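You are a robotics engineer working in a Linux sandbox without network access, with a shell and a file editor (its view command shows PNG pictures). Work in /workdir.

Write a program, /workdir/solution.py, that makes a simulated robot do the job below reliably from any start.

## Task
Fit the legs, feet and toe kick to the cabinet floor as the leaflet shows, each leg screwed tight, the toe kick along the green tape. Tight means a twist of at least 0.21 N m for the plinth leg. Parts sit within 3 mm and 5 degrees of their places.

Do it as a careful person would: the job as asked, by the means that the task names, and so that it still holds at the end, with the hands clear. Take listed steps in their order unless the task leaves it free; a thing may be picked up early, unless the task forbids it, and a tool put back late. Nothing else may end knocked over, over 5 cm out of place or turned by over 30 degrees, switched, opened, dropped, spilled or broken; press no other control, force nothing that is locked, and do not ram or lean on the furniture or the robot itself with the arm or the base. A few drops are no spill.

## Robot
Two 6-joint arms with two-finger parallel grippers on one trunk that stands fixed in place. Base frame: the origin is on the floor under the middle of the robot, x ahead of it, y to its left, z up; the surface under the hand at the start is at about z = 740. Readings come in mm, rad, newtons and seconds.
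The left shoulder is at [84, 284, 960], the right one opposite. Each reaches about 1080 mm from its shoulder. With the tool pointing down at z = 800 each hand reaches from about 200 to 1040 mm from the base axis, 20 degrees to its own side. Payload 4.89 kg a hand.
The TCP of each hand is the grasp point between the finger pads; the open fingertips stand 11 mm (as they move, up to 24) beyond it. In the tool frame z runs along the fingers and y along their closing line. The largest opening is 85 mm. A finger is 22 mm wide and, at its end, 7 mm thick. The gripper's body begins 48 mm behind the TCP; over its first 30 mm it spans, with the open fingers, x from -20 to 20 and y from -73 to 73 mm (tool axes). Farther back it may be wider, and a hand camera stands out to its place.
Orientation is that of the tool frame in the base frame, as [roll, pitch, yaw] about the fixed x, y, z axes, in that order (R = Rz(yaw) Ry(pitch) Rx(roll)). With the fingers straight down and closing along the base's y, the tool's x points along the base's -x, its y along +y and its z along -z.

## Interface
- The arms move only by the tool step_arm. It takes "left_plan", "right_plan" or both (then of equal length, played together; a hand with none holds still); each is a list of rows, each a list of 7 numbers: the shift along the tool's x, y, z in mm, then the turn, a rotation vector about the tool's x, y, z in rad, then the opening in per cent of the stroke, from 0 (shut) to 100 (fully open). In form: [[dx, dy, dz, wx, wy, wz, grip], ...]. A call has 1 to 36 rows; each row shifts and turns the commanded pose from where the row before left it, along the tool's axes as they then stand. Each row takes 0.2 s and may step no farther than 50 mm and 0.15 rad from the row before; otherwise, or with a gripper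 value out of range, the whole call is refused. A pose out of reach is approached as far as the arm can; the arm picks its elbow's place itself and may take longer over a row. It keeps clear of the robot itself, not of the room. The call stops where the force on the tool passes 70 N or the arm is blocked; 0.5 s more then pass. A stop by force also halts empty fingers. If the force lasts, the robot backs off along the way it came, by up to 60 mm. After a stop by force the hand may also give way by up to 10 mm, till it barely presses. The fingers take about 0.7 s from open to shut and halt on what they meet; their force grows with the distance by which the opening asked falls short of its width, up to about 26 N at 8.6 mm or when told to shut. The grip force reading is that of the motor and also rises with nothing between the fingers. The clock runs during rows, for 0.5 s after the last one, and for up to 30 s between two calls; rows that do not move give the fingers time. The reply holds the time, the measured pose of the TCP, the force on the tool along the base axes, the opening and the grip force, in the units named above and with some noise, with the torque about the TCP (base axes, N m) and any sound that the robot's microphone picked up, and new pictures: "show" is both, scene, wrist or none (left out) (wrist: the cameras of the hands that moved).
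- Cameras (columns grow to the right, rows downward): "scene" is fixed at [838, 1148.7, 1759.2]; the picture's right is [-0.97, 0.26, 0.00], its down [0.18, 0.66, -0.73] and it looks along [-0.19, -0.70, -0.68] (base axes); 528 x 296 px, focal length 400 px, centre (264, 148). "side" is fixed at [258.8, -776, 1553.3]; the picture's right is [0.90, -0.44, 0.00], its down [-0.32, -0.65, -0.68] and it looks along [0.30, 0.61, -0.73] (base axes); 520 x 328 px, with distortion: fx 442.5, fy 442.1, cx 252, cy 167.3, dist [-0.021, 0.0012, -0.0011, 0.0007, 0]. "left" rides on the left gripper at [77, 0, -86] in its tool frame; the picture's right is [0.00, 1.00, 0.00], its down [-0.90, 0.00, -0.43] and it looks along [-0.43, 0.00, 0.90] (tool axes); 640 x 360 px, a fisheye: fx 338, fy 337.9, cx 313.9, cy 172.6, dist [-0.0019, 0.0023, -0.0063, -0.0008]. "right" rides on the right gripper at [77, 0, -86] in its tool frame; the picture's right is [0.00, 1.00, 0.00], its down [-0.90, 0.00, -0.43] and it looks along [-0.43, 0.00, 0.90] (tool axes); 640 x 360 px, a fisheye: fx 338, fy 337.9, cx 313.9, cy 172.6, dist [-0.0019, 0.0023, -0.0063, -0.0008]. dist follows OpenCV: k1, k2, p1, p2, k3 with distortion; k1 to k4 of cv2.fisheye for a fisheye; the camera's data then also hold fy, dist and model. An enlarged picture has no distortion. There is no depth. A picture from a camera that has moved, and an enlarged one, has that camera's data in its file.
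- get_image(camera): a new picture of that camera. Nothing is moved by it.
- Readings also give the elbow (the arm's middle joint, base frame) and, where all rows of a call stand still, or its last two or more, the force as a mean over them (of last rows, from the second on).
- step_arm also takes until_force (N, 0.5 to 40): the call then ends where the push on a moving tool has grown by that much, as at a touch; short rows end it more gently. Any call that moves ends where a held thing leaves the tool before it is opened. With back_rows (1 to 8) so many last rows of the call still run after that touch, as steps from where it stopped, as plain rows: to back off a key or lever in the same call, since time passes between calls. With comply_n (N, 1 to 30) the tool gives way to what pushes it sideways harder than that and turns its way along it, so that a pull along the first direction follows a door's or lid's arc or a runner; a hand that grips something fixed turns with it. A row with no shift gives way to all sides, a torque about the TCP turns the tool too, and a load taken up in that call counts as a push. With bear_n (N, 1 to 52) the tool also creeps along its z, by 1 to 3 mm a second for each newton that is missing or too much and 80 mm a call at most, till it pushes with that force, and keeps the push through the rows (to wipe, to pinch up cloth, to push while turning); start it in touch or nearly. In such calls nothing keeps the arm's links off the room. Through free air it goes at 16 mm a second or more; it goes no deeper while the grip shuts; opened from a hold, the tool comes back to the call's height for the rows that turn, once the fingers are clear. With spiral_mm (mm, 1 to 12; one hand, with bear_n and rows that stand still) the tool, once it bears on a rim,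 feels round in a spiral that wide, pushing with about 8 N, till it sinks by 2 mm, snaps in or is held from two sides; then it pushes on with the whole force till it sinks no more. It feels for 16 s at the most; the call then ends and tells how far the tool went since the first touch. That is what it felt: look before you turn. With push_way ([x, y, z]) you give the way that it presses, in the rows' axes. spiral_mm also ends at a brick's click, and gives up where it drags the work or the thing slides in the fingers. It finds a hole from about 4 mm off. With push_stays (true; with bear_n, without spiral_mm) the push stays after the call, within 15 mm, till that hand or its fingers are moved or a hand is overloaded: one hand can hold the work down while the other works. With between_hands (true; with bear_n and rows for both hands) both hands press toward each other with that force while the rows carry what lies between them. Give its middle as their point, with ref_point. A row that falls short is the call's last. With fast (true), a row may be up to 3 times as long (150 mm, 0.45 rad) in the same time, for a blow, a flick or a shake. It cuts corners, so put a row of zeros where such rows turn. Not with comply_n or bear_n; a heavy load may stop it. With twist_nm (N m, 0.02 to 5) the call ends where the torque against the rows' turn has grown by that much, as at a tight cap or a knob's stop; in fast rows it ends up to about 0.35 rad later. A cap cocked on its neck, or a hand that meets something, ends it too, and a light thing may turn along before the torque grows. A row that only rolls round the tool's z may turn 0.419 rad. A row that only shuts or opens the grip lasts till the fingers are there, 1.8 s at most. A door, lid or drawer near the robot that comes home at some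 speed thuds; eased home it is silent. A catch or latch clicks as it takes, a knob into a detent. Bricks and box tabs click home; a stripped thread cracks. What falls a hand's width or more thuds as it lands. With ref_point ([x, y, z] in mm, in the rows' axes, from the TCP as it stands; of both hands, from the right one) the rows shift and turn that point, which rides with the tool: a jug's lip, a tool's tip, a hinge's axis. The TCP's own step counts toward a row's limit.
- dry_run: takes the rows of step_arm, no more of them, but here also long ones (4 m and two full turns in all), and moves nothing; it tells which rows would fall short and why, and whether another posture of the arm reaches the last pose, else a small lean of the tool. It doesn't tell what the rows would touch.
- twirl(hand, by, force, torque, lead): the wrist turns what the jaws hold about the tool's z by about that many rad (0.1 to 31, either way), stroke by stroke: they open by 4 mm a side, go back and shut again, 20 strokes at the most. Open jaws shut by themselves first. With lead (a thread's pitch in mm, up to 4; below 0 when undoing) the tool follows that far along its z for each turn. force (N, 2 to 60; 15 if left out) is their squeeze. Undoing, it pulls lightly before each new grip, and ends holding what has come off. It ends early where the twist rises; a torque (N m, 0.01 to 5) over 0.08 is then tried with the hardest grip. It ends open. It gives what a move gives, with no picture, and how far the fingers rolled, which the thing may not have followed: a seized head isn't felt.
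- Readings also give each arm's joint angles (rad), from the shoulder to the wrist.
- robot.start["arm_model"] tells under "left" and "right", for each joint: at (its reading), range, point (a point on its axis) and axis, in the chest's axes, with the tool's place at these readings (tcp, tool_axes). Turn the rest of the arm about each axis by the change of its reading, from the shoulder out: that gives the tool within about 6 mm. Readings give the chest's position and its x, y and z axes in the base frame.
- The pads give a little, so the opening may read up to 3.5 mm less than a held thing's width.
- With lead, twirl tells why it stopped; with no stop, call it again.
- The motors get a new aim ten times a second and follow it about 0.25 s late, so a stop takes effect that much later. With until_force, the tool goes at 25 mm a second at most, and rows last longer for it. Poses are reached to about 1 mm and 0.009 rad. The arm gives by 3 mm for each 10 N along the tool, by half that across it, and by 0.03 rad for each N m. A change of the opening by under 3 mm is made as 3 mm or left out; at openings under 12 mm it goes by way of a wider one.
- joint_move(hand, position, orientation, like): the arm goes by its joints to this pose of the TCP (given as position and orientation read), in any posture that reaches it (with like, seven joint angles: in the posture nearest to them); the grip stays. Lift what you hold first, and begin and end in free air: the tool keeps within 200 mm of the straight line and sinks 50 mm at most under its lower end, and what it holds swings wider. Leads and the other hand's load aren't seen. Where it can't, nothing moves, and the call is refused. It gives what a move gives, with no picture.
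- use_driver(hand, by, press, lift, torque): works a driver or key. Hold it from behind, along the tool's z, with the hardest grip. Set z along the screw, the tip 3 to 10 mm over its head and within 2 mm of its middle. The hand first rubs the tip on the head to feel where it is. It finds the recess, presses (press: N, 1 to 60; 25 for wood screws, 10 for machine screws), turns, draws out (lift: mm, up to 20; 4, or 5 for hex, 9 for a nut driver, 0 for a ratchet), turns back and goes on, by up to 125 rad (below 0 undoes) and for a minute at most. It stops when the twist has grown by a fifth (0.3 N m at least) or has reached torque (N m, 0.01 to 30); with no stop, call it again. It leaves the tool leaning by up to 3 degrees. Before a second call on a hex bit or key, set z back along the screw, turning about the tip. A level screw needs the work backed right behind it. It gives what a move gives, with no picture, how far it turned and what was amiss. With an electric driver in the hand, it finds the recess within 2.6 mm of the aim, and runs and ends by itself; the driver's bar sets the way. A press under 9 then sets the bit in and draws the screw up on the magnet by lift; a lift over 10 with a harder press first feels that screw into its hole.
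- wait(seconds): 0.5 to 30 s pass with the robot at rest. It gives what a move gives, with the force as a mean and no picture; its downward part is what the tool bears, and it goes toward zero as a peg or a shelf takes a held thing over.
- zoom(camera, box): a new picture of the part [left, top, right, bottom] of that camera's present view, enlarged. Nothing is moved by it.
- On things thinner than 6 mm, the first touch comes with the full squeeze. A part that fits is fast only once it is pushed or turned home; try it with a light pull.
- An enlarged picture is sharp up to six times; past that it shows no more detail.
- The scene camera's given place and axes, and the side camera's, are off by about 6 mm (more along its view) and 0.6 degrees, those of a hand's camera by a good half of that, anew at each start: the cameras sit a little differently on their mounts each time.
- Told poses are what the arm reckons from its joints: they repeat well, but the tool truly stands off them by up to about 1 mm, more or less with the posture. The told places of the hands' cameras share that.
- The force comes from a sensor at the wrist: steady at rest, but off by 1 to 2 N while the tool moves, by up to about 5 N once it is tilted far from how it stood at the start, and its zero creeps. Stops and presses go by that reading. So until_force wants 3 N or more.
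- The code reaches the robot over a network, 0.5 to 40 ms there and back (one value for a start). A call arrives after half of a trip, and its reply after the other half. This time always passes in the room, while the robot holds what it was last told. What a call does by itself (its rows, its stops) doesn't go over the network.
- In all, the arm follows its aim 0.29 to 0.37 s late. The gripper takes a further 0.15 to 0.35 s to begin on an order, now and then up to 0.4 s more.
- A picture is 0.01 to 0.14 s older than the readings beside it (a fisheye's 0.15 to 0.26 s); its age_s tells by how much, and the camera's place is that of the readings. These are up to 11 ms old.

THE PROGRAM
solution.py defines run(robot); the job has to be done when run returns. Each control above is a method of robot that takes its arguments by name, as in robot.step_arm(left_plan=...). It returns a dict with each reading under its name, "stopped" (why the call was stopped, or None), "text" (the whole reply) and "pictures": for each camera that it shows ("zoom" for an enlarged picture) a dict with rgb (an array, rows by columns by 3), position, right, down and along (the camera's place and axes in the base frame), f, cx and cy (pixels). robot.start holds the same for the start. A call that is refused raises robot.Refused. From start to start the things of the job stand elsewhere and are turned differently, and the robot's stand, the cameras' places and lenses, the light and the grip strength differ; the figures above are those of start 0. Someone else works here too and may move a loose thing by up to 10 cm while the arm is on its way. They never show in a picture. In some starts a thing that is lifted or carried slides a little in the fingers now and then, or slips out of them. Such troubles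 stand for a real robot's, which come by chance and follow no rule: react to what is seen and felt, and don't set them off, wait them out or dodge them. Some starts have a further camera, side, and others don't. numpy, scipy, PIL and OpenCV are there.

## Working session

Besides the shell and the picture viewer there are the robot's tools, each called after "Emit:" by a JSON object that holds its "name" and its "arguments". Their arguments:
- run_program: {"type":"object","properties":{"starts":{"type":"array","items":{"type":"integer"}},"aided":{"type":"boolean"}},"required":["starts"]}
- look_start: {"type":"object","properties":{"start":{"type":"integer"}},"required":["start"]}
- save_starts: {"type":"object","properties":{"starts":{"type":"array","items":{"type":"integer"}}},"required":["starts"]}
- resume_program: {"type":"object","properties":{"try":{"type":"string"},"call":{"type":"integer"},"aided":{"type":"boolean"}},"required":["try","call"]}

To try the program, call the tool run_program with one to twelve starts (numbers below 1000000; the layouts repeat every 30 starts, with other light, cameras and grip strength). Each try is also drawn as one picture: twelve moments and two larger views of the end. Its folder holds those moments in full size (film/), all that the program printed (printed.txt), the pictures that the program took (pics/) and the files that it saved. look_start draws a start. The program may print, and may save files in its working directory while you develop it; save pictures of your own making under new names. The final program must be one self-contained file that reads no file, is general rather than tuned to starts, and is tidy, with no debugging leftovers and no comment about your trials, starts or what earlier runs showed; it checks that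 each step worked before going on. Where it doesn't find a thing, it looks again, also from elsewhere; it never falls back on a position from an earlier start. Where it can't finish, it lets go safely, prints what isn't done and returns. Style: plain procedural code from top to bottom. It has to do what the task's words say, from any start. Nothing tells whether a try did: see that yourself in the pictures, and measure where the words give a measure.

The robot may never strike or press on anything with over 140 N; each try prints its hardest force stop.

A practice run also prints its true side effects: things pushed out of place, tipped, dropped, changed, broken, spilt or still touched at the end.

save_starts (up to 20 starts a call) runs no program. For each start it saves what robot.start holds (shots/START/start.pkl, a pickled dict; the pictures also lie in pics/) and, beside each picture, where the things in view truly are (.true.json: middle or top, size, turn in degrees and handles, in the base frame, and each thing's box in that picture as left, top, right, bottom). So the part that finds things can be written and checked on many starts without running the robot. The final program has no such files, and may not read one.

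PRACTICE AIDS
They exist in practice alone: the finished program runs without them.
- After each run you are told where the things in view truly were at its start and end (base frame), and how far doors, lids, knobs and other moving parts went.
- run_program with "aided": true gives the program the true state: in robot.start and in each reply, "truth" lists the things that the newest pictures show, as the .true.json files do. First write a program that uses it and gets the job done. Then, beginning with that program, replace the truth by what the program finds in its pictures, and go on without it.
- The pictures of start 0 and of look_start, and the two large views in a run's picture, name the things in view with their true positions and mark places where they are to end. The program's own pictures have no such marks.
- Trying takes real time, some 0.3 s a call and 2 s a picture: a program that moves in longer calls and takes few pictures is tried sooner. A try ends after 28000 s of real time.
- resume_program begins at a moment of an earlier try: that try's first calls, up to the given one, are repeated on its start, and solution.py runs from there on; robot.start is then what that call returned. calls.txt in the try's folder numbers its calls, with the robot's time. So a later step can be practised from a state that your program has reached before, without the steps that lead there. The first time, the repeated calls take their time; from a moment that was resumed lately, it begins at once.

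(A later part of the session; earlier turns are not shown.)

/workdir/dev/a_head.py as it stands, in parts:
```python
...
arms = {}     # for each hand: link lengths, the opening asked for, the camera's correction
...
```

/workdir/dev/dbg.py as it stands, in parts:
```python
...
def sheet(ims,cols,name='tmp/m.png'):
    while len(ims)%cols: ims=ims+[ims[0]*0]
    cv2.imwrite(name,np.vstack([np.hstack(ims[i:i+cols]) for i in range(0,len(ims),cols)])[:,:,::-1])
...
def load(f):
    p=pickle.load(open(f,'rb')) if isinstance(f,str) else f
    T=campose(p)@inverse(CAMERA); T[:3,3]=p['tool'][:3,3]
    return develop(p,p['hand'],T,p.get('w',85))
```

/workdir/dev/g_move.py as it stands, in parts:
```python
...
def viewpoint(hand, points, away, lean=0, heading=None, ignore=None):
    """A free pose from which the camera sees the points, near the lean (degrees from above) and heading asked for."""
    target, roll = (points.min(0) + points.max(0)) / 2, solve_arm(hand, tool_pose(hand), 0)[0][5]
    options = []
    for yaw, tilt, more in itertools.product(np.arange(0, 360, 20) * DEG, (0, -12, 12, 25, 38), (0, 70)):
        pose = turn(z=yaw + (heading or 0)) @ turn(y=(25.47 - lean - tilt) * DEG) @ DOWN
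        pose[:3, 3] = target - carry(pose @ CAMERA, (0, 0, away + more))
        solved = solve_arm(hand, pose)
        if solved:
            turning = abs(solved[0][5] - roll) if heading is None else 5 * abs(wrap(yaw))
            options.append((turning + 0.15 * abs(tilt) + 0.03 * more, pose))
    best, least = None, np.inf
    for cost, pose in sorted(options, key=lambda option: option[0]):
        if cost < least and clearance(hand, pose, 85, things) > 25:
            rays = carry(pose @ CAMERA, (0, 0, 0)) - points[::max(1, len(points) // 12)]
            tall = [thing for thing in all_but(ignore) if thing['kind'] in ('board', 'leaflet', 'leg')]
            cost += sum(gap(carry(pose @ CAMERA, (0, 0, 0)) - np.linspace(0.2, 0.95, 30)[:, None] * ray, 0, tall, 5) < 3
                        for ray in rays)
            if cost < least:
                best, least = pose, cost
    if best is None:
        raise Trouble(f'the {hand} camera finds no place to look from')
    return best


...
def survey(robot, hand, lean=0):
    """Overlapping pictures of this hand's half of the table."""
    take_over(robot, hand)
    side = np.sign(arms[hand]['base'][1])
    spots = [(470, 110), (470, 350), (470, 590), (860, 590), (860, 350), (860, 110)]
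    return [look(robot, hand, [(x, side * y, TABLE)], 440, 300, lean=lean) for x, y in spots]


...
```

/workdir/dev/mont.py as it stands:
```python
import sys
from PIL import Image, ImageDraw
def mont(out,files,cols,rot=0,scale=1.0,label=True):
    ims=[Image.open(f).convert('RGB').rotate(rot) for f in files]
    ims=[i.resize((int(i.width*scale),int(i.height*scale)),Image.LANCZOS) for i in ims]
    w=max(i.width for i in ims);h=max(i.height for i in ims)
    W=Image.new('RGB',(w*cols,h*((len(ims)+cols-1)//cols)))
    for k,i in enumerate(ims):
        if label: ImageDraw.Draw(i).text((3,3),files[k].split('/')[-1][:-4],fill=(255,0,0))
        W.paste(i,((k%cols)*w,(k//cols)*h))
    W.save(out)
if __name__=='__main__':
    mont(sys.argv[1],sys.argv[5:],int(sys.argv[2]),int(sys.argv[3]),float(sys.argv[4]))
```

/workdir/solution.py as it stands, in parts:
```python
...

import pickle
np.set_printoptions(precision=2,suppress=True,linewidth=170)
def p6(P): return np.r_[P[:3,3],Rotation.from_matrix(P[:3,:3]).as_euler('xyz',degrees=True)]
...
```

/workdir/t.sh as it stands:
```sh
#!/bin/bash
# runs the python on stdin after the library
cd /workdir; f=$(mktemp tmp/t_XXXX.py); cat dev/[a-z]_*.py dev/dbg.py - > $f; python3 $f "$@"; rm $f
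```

View /workdir/start0/pics/000_side.png

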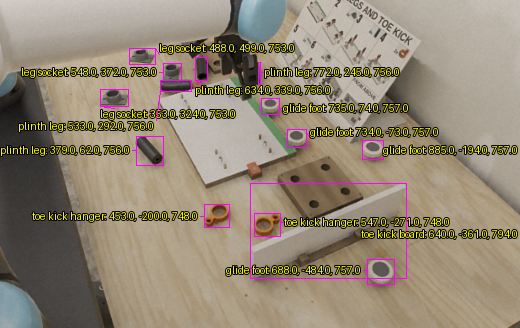

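Emit:
{"name": "run_program", "arguments": {"starts": [60,61,62], "aided": true}}

```text
start 60: the program ran to its end; ended at 120 s after 52 calls; force stops 0; side effects: none; picture: runs/010_start60/film.png
truly, at the start (base frame, mm): leg socket middle [548.0, 372.0, 753.0], turned -118.0 degrees; glide foot middle [735.0, 74.0, 757.0], turned -63.0 degrees; leg socket middle [488.0, 499.0, 753.0], turned 143.0 degrees; glide foot middle [885.0, -194.0, 757.0], turned 4.0 degrees; leg socket middle [628.0, 573.0, 753.0], turned -53.0 degrees; glide foot middle [734.0, -73.0, 757.0], turned 101.0 degrees; leg socket middle [353.0, 324.0, 753.0], turned 154.0 degrees; glide foot middle [688.0, -484.0, 757.0], turned -102.0 degrees; toe kick hanger middle [453.0, -200.0, 748.0], turned 113.0 degrees; toe kick hanger middle [547.0, -271.0, 748.0], turned -79.0 degrees; toe kick board middle [640.0, -361.0, 794.0], turned 180.0 degrees; plinth leg middle [379.0, 62.0, 756.0], turned -78.0 degrees; plinth leg middle [634.0, 339.0, 756.0], turned 72.0 degrees; plinth leg middle [533.0, 292.0, 756.0], turned 155.0 degrees; plinth leg middle [772.0, 245.0, 756.0], turned 64.0 degrees
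truly, at the end (base frame, mm): leg socket middle [548.0, 372.0, 753.0], turned -118.0 degrees; glide foot middle [735.0, 74.0, 757.0], turned -63.0 degrees; leg socket middle [488.0, 499.0, 753.0], turned 143.0 degrees; glide foot middle [885.0, -194.0, 757.0], turned 4.0 degrees; leg socket middle [628.0, 573.0, 753.0], turned -53.0 degrees; glide foot middle [734.0, -73.0, 757.0], turned 101.0 degrees; leg socket middle [353.0, 324.0, 753.0], turned 154.0 degrees; glide foot middle [688.0, -484.0, 757.0], turned -102.0 degrees; toe kick hanger middle [453.0, -200.0, 748.0], turned 113.0 degrees; toe kick hanger middle [547.0, -271.0, 748.0], turned -79.0 degrees; toe kick board middle [640.0, -361.0, 794.0], turned 180.0 degrees; plinth leg middle [379.0, 62.0, 756.0], turned -78.0 degrees; plinth leg middle [634.0, 339.0, 756.0], turned 72.0 degrees; plinth leg middle [533.0, 292.0, 756.0], turned 155.0 degrees; plinth leg middle [772.0, 245.0, 756.0], turned 64.0 degrees; cabinet leg leaflet middle [960.0, 78.0, 873.0], turned -90.0 degrees
[589.42  70.09 740.22   0.12   0.01  -0.22] [ 0.82  0.92 -0.97  0.1  -0.05 -0.07]

start 61: the program ran to its end; ended at 111 s after 51 calls; force stops 0; side effects: none; picture: runs/010_start61/film.png
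truly, at the start (base frame, mm): leg socket middle [457.0, 55.0, 753.0], turned 163.0 degrees; glide foot middle [682.0, -620.0, 757.0], turned 37.0 degrees; leg socket middle [575.0, 445.0, 753.0], turned 168.0 degrees; glide foot middle [909.0, -353.0, 757.0], turned -141.0 degrees; leg socket middle [468.0, 239.0, 753.0], turned -19.0 degrees; glide foot middle [526.0, -355.0, 757.0], turned -44.0 degrees; leg socket middle [909.0, 252.0, 753.0], turned 160.0 degrees; glide foot middle [760.0, -291.0, 758.0], turned -11.0 degrees; toe kick hanger middle [624.0, -347.0, 748.0], turned -145.0 degrees; toe kick hanger middle [819.0, -164.0, 748.0], turned 20.0 degrees; toe kick board middle [690.0, -511.0, 794.0], turned 180.0 degrees; plinth leg middle [785.0, 63.0, 756.0], turned -3.0 degrees; plinth leg middle [597.0, 278.0, 756.0], turned 22.0 degrees; plinth leg middle [791.0, 439.0, 756.0], turned -106.0 degrees; plinth leg middle [615.0, 187.0, 756.0], turned 13.0 degrees
truly, at the end (base frame, mm): leg socket middle [457.0, 55.0, 753.0], turned 163.0 degrees; glide foot middle [682.0, -620.0, 757.0], turned 37.0 degrees; leg socket middle [575.0, 445.0, 753.0], turned 168.0 degrees; glide foot middle [909.0, -353.0, 757.0], turned -141.0 degrees; leg socket middle [468.0, 239.0, 753.0], turned -19.0 degrees; glide foot middle [526.0, -355.0, 757.0], turned -44.0 degrees; leg socket middle [909.0, 252.0, 753.0], turned 160.0 degrees; glide foot middle [760.0, -291.0, 758.0], turned -11.0 degrees; toe kick hanger middle [624.0, -347.0, 748.0], turned -145.0 degrees; toe kick hanger middle [819.0, -164.0, 748.0], turned 20.0 degrees; toe kick board middle [690.0, -511.0, 794.0], turned 180.0 degrees; plinth leg middle [785.0, 63.0, 756.0], turned -3.0 degrees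; plinth leg middle [597.0, 278.0, 756.0], turned 22.0 degrees; plinth leg middle [791.0, 439.0, 756.0], turned -106.0 degrees; plinth leg middle [615.0, 187.0, 756.0], turned 13.0 degrees; cabinet leg leaflet middle [971.0, -38.0, 873.0], turned -90.0 degrees
[639.44 -80.28 739.92  -0.04  -0.04   0.05] [ 0.13 -1.    1.02 -0.01 -0.06  0.01]

start 62: the program ran to its end; ended at 110 s after 51 calls; force stops 0; side effects: none; picture: runs/010_start62/film.png
truly, at the start (base frame, mm): leg socket middle [899.0, 115.0, 753.0], turned 74.0 degrees; glide foot middle [577.0, -135.0, 757.0], turned 83.0 degrees; leg socket middle [556.0, 451.0, 753.0], turned -37.0 degrees; glide foot middle [981.0, -351.0, 757.0], turned -128.0 degrees; leg socket middle [754.0, 481.0, 753.0], turned 11.0 degrees; glide foot middle [616.0, -224.0, 757.0], turned 144.0 degrees; leg socket middle [545.0, 233.0, 753.0], turned 160.0 degrees; glide foot middle [904.0, -121.0, 757.0], turned 68.0 degrees; toe kick hanger middle [534.0, -379.0, 748.0], turned -157.0 degrees; toe kick hanger middle [736.0, -551.0, 748.0], turned -13.0 degrees; toe kick board middle [790.0, -461.0, 794.0], turned 180.0 degrees; plinth leg middle [921.0, 441.0, 756.0], turned 148.0 degrees; plinth leg middle [789.0, 349.0, 756.0], turned 167.0 degrees; plinth leg middle [986.0, 295.0, 756.0], turned 58.0 degrees; plinth leg middle [906.0, -21.0, 756.0], turned -81.0 degrees
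truly, at the end (base frame, mm): leg socket middle [899.0, 115.0, 753.0], turned 74.0 degrees; glide foot middle [577.0, -135.0, 757.0], turned 83.0 degrees; leg socket middle [556.0, 451.0, 753.0], turned -37.0 degrees; glide foot middle [981.0, -351.0, 757.0], turned -128.0 degrees; leg socket middle [754.0, 481.0, 753.0], turned 11.0 degrees; glide foot middle [616.0, -224.0, 757.0], turned 144.0 degrees; leg socket middle [545.0, 233.0, 753.0], turned 160.0 degrees; glide foot middle [904.0, -121.0, 757.0], turned 68.0 degrees; toe kick hanger middle [534.0, -379.0, 748.0], turned -157.0 degrees; toe kick hanger middle [736.0, -551.0, 748.0], turned -13.0 degrees; toe kick board middle [790.0, -461.0, 794.0], turned 180.0 degrees; plinth leg middle [921.0, 441.0, 756.0], turned 148.0 degrees; plinth leg middle [789.0, 349.0, 756.0], turned 167.0 degrees; plinth leg middle [986.0, 295.0, 756.0], turned 58.0 degrees; plinth leg middle [906.0, -21.0, 756.0], turned -81.0 degrees; cabinet leg leaflet middle [1057.0, -40.0, 873.0], turned -87.0 degrees
[738.94 -29.84 739.57   0.15   0.03  -0.19] [ 0.44  0.29  0.12 -0.05  0.01  0.15]
```

```bash
cd /workdir && ./t.sh <<'E'
RAW,A,T=pickle.load(open('runs/010_start61/survey.pkl','rb'))
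ims=[cv2.resize(p['rgb'],(400,400),interpolation=cv2.INTER_AREA) for p in RAW[:12]]
sheet(ims,4)
E
```

```text
(no output)
```

View /workdir/tmp/m.png

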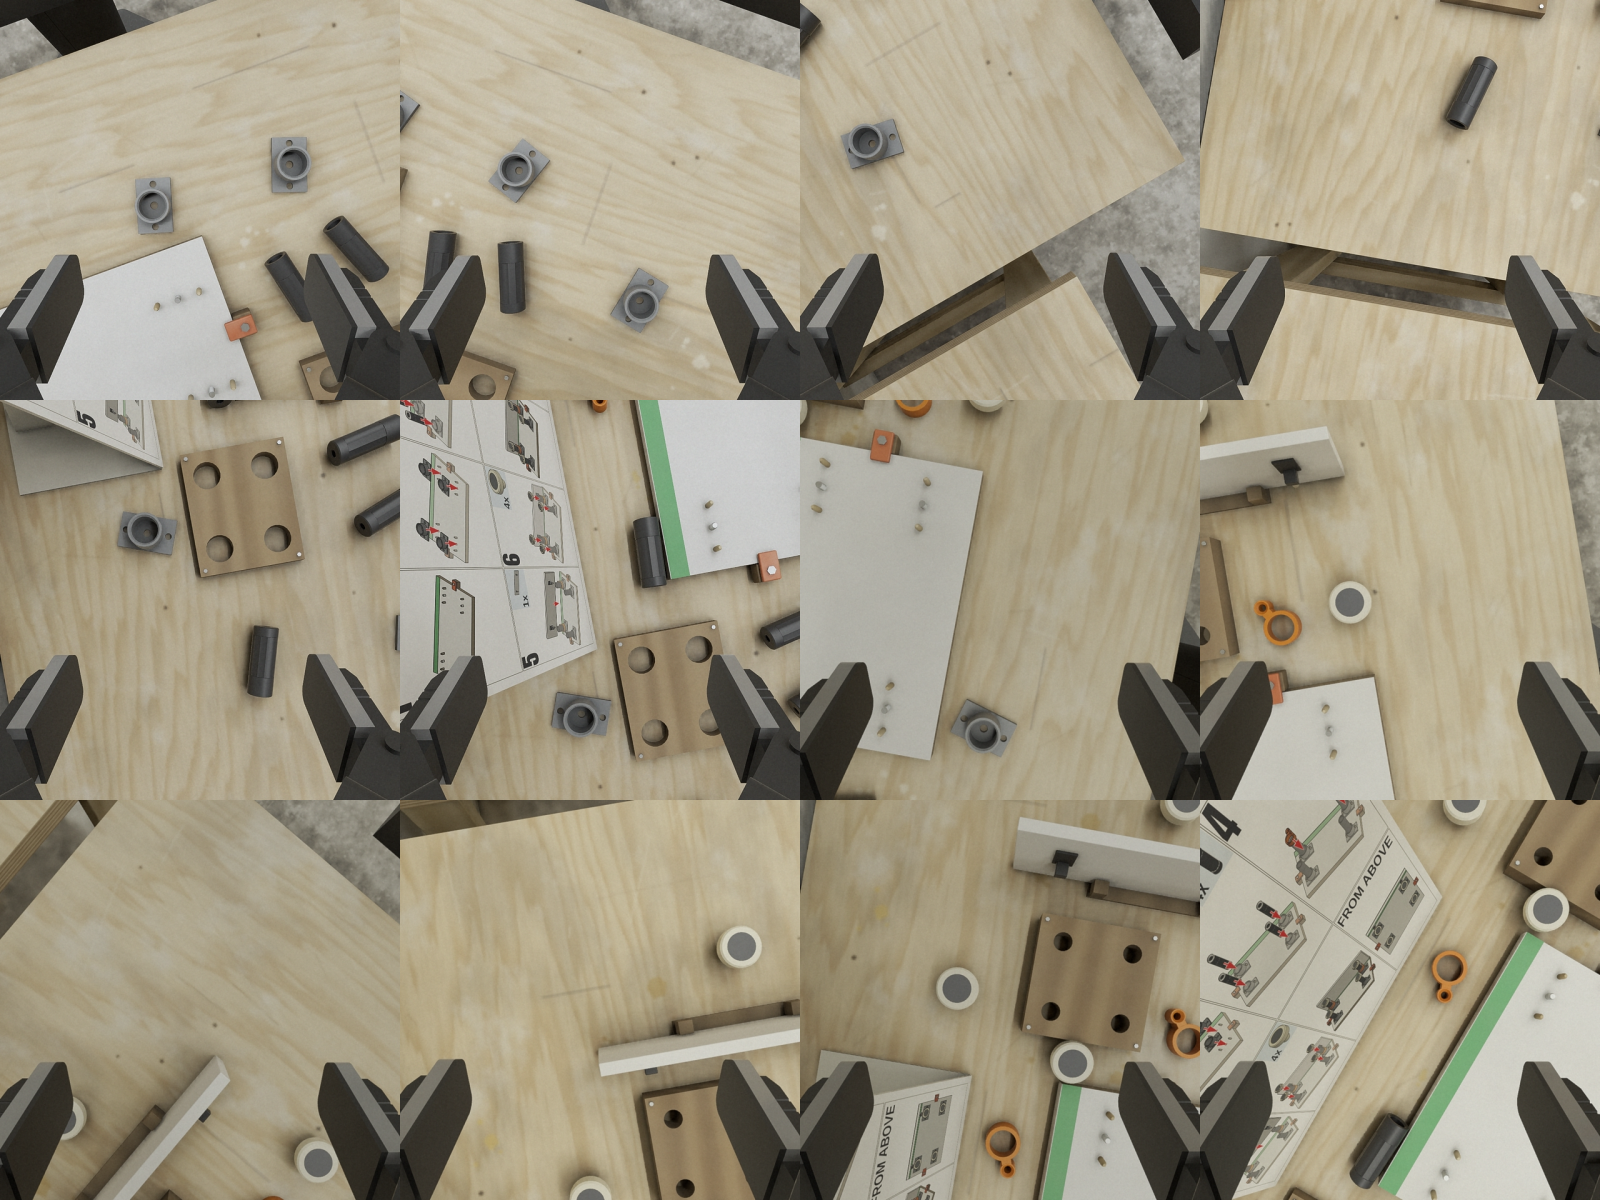

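```bash
cd /workdir && python3 dev/mont.py tmp/m.png 3 0 1 shots/{0,1,2,3,4,5,6,7,8}/pics/*scene.png; ./t.sh <<'E'
print(arms['left'])
E
cat tmp/tr.py
```

```text
{'base': array([ 59.8, 420.1, 959.8]), 'upper': np.float64(425.0341141833281), 'fore': np.float64(391.9735693351729), 'knuckle': np.float64(100.08630748498597), 'tool': np.float64(242.0392869774966), 'offset': np.float64(-133.9619917372576), 'fore_offset': np.float64(-7.039059999999993), 'limits': array([[-2.97,  2.97],
       [-1.66,  1.95],
       [ 0.03,  2.86],
       [-1.15,  4.76],
       [-2.97,  2.97],
       [-3.05,  3.05]]), 'opening': 85.0, 'mount': array([[1., 0., 0., 0.],
       [0., 1., 0., 0.],
       [0., 0., 1., 0.],
       [0., 0., 0., 1.]])}
import json,glob,pickle
import numpy as np
allt={}
for s in range(30):
    th={}
    for f in glob.glob(f'shots/{s}/pics/*.true.json'):
        for t in json.load(open(f))['things']:
            th[(t['name'],tuple(t['centre']))]=t
    allt[s]=list(th.values())
if __name__=='__main__':
  for s in range(30):
    d=pickle.load(open(f'shots/{s}/start.pkl','rb'))
    print(s,len(allt[s]),d['left_position'],d['right_position'],d['chest position'],list(d['pictures']),d['pictures']['left']['f'],d['pictures']['left']['rgb'].shape, d['pictures']['left'].get('model'))
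  for nm in ['leg socket','plinth leg','glide foot','toe kick hanger','toe kick board']:
    ts=[t for s in allt for t in allt[s] if t['name']==nm]
    c=np.array([t['centre'] for t in ts])
    print(nm,len(ts),c.min(0),c.max(0),sorted(set((t['tilt'],tuple(t['size']),tuple(t['foot_top_z'])) for t in ts)))
  for s in range(30):
    print(s,[(t['centre'],t['yaw']) for t in allt[s] if t['name']=='toe kick board'],[(t['name'],t['centre'],t['yaw'],t['tilt']) for t in allt[s] if t['tilt'] not in (0,) and t['name']!='plinth leg'])
```

View /workdir/tmp/m.png

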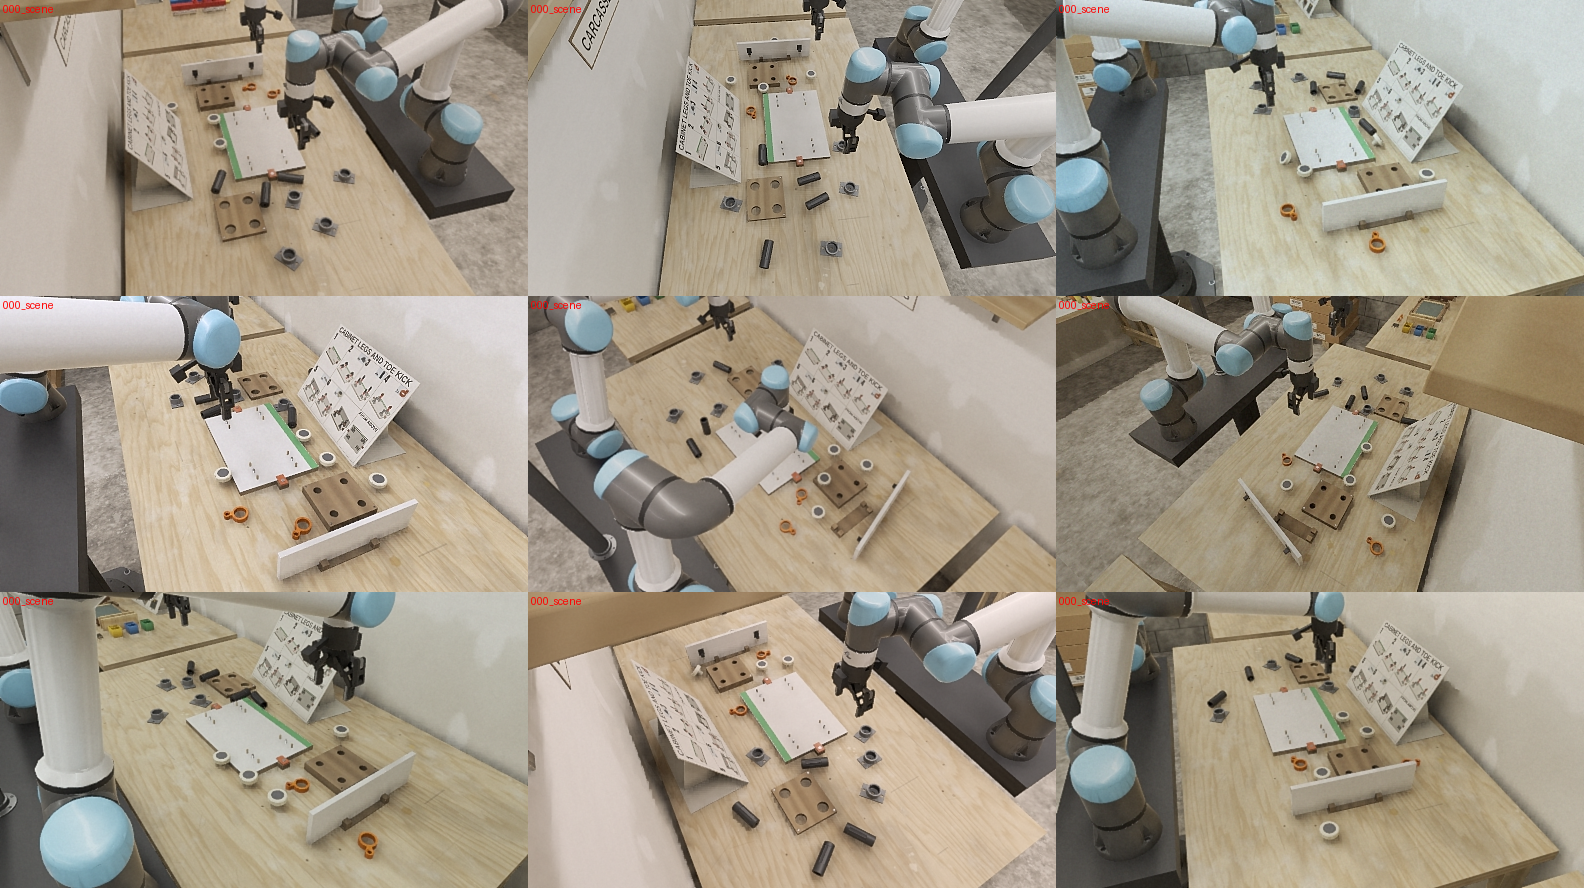

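```bash
cd /workdir && python3 - <<'E'
import re
s=open('dev/g_move.py').read()
s=s.replace("options.append((turning + 0.15 * abs(tilt) + 0.03 * more, pose))","options.append((turning + 0.15 * abs(tilt) + 0.03 * more + 0.05 * max(solved[1][0, 0] - 800, 0), pose))")
s=s.replace("""    spots = [(470, 110), (470, 350), (470, 590), (860, 590), (860, 350), (860, 110)]
""","""    spots = [(x, y) for x, order in ((420, 1), (660, -1), (900, 1)) for y in (110, 340, 570)[::order]]
""")
open('dev/g_move.py','w').write(s)
t=open('solution.py').read()
t=t[t.index('\nimport pickle'):]
open('dev/collect.py','w').write(t)
E
cat dev/[a-z]_*.py dev/collect.py > solution.py
```

```text
(no output)
```

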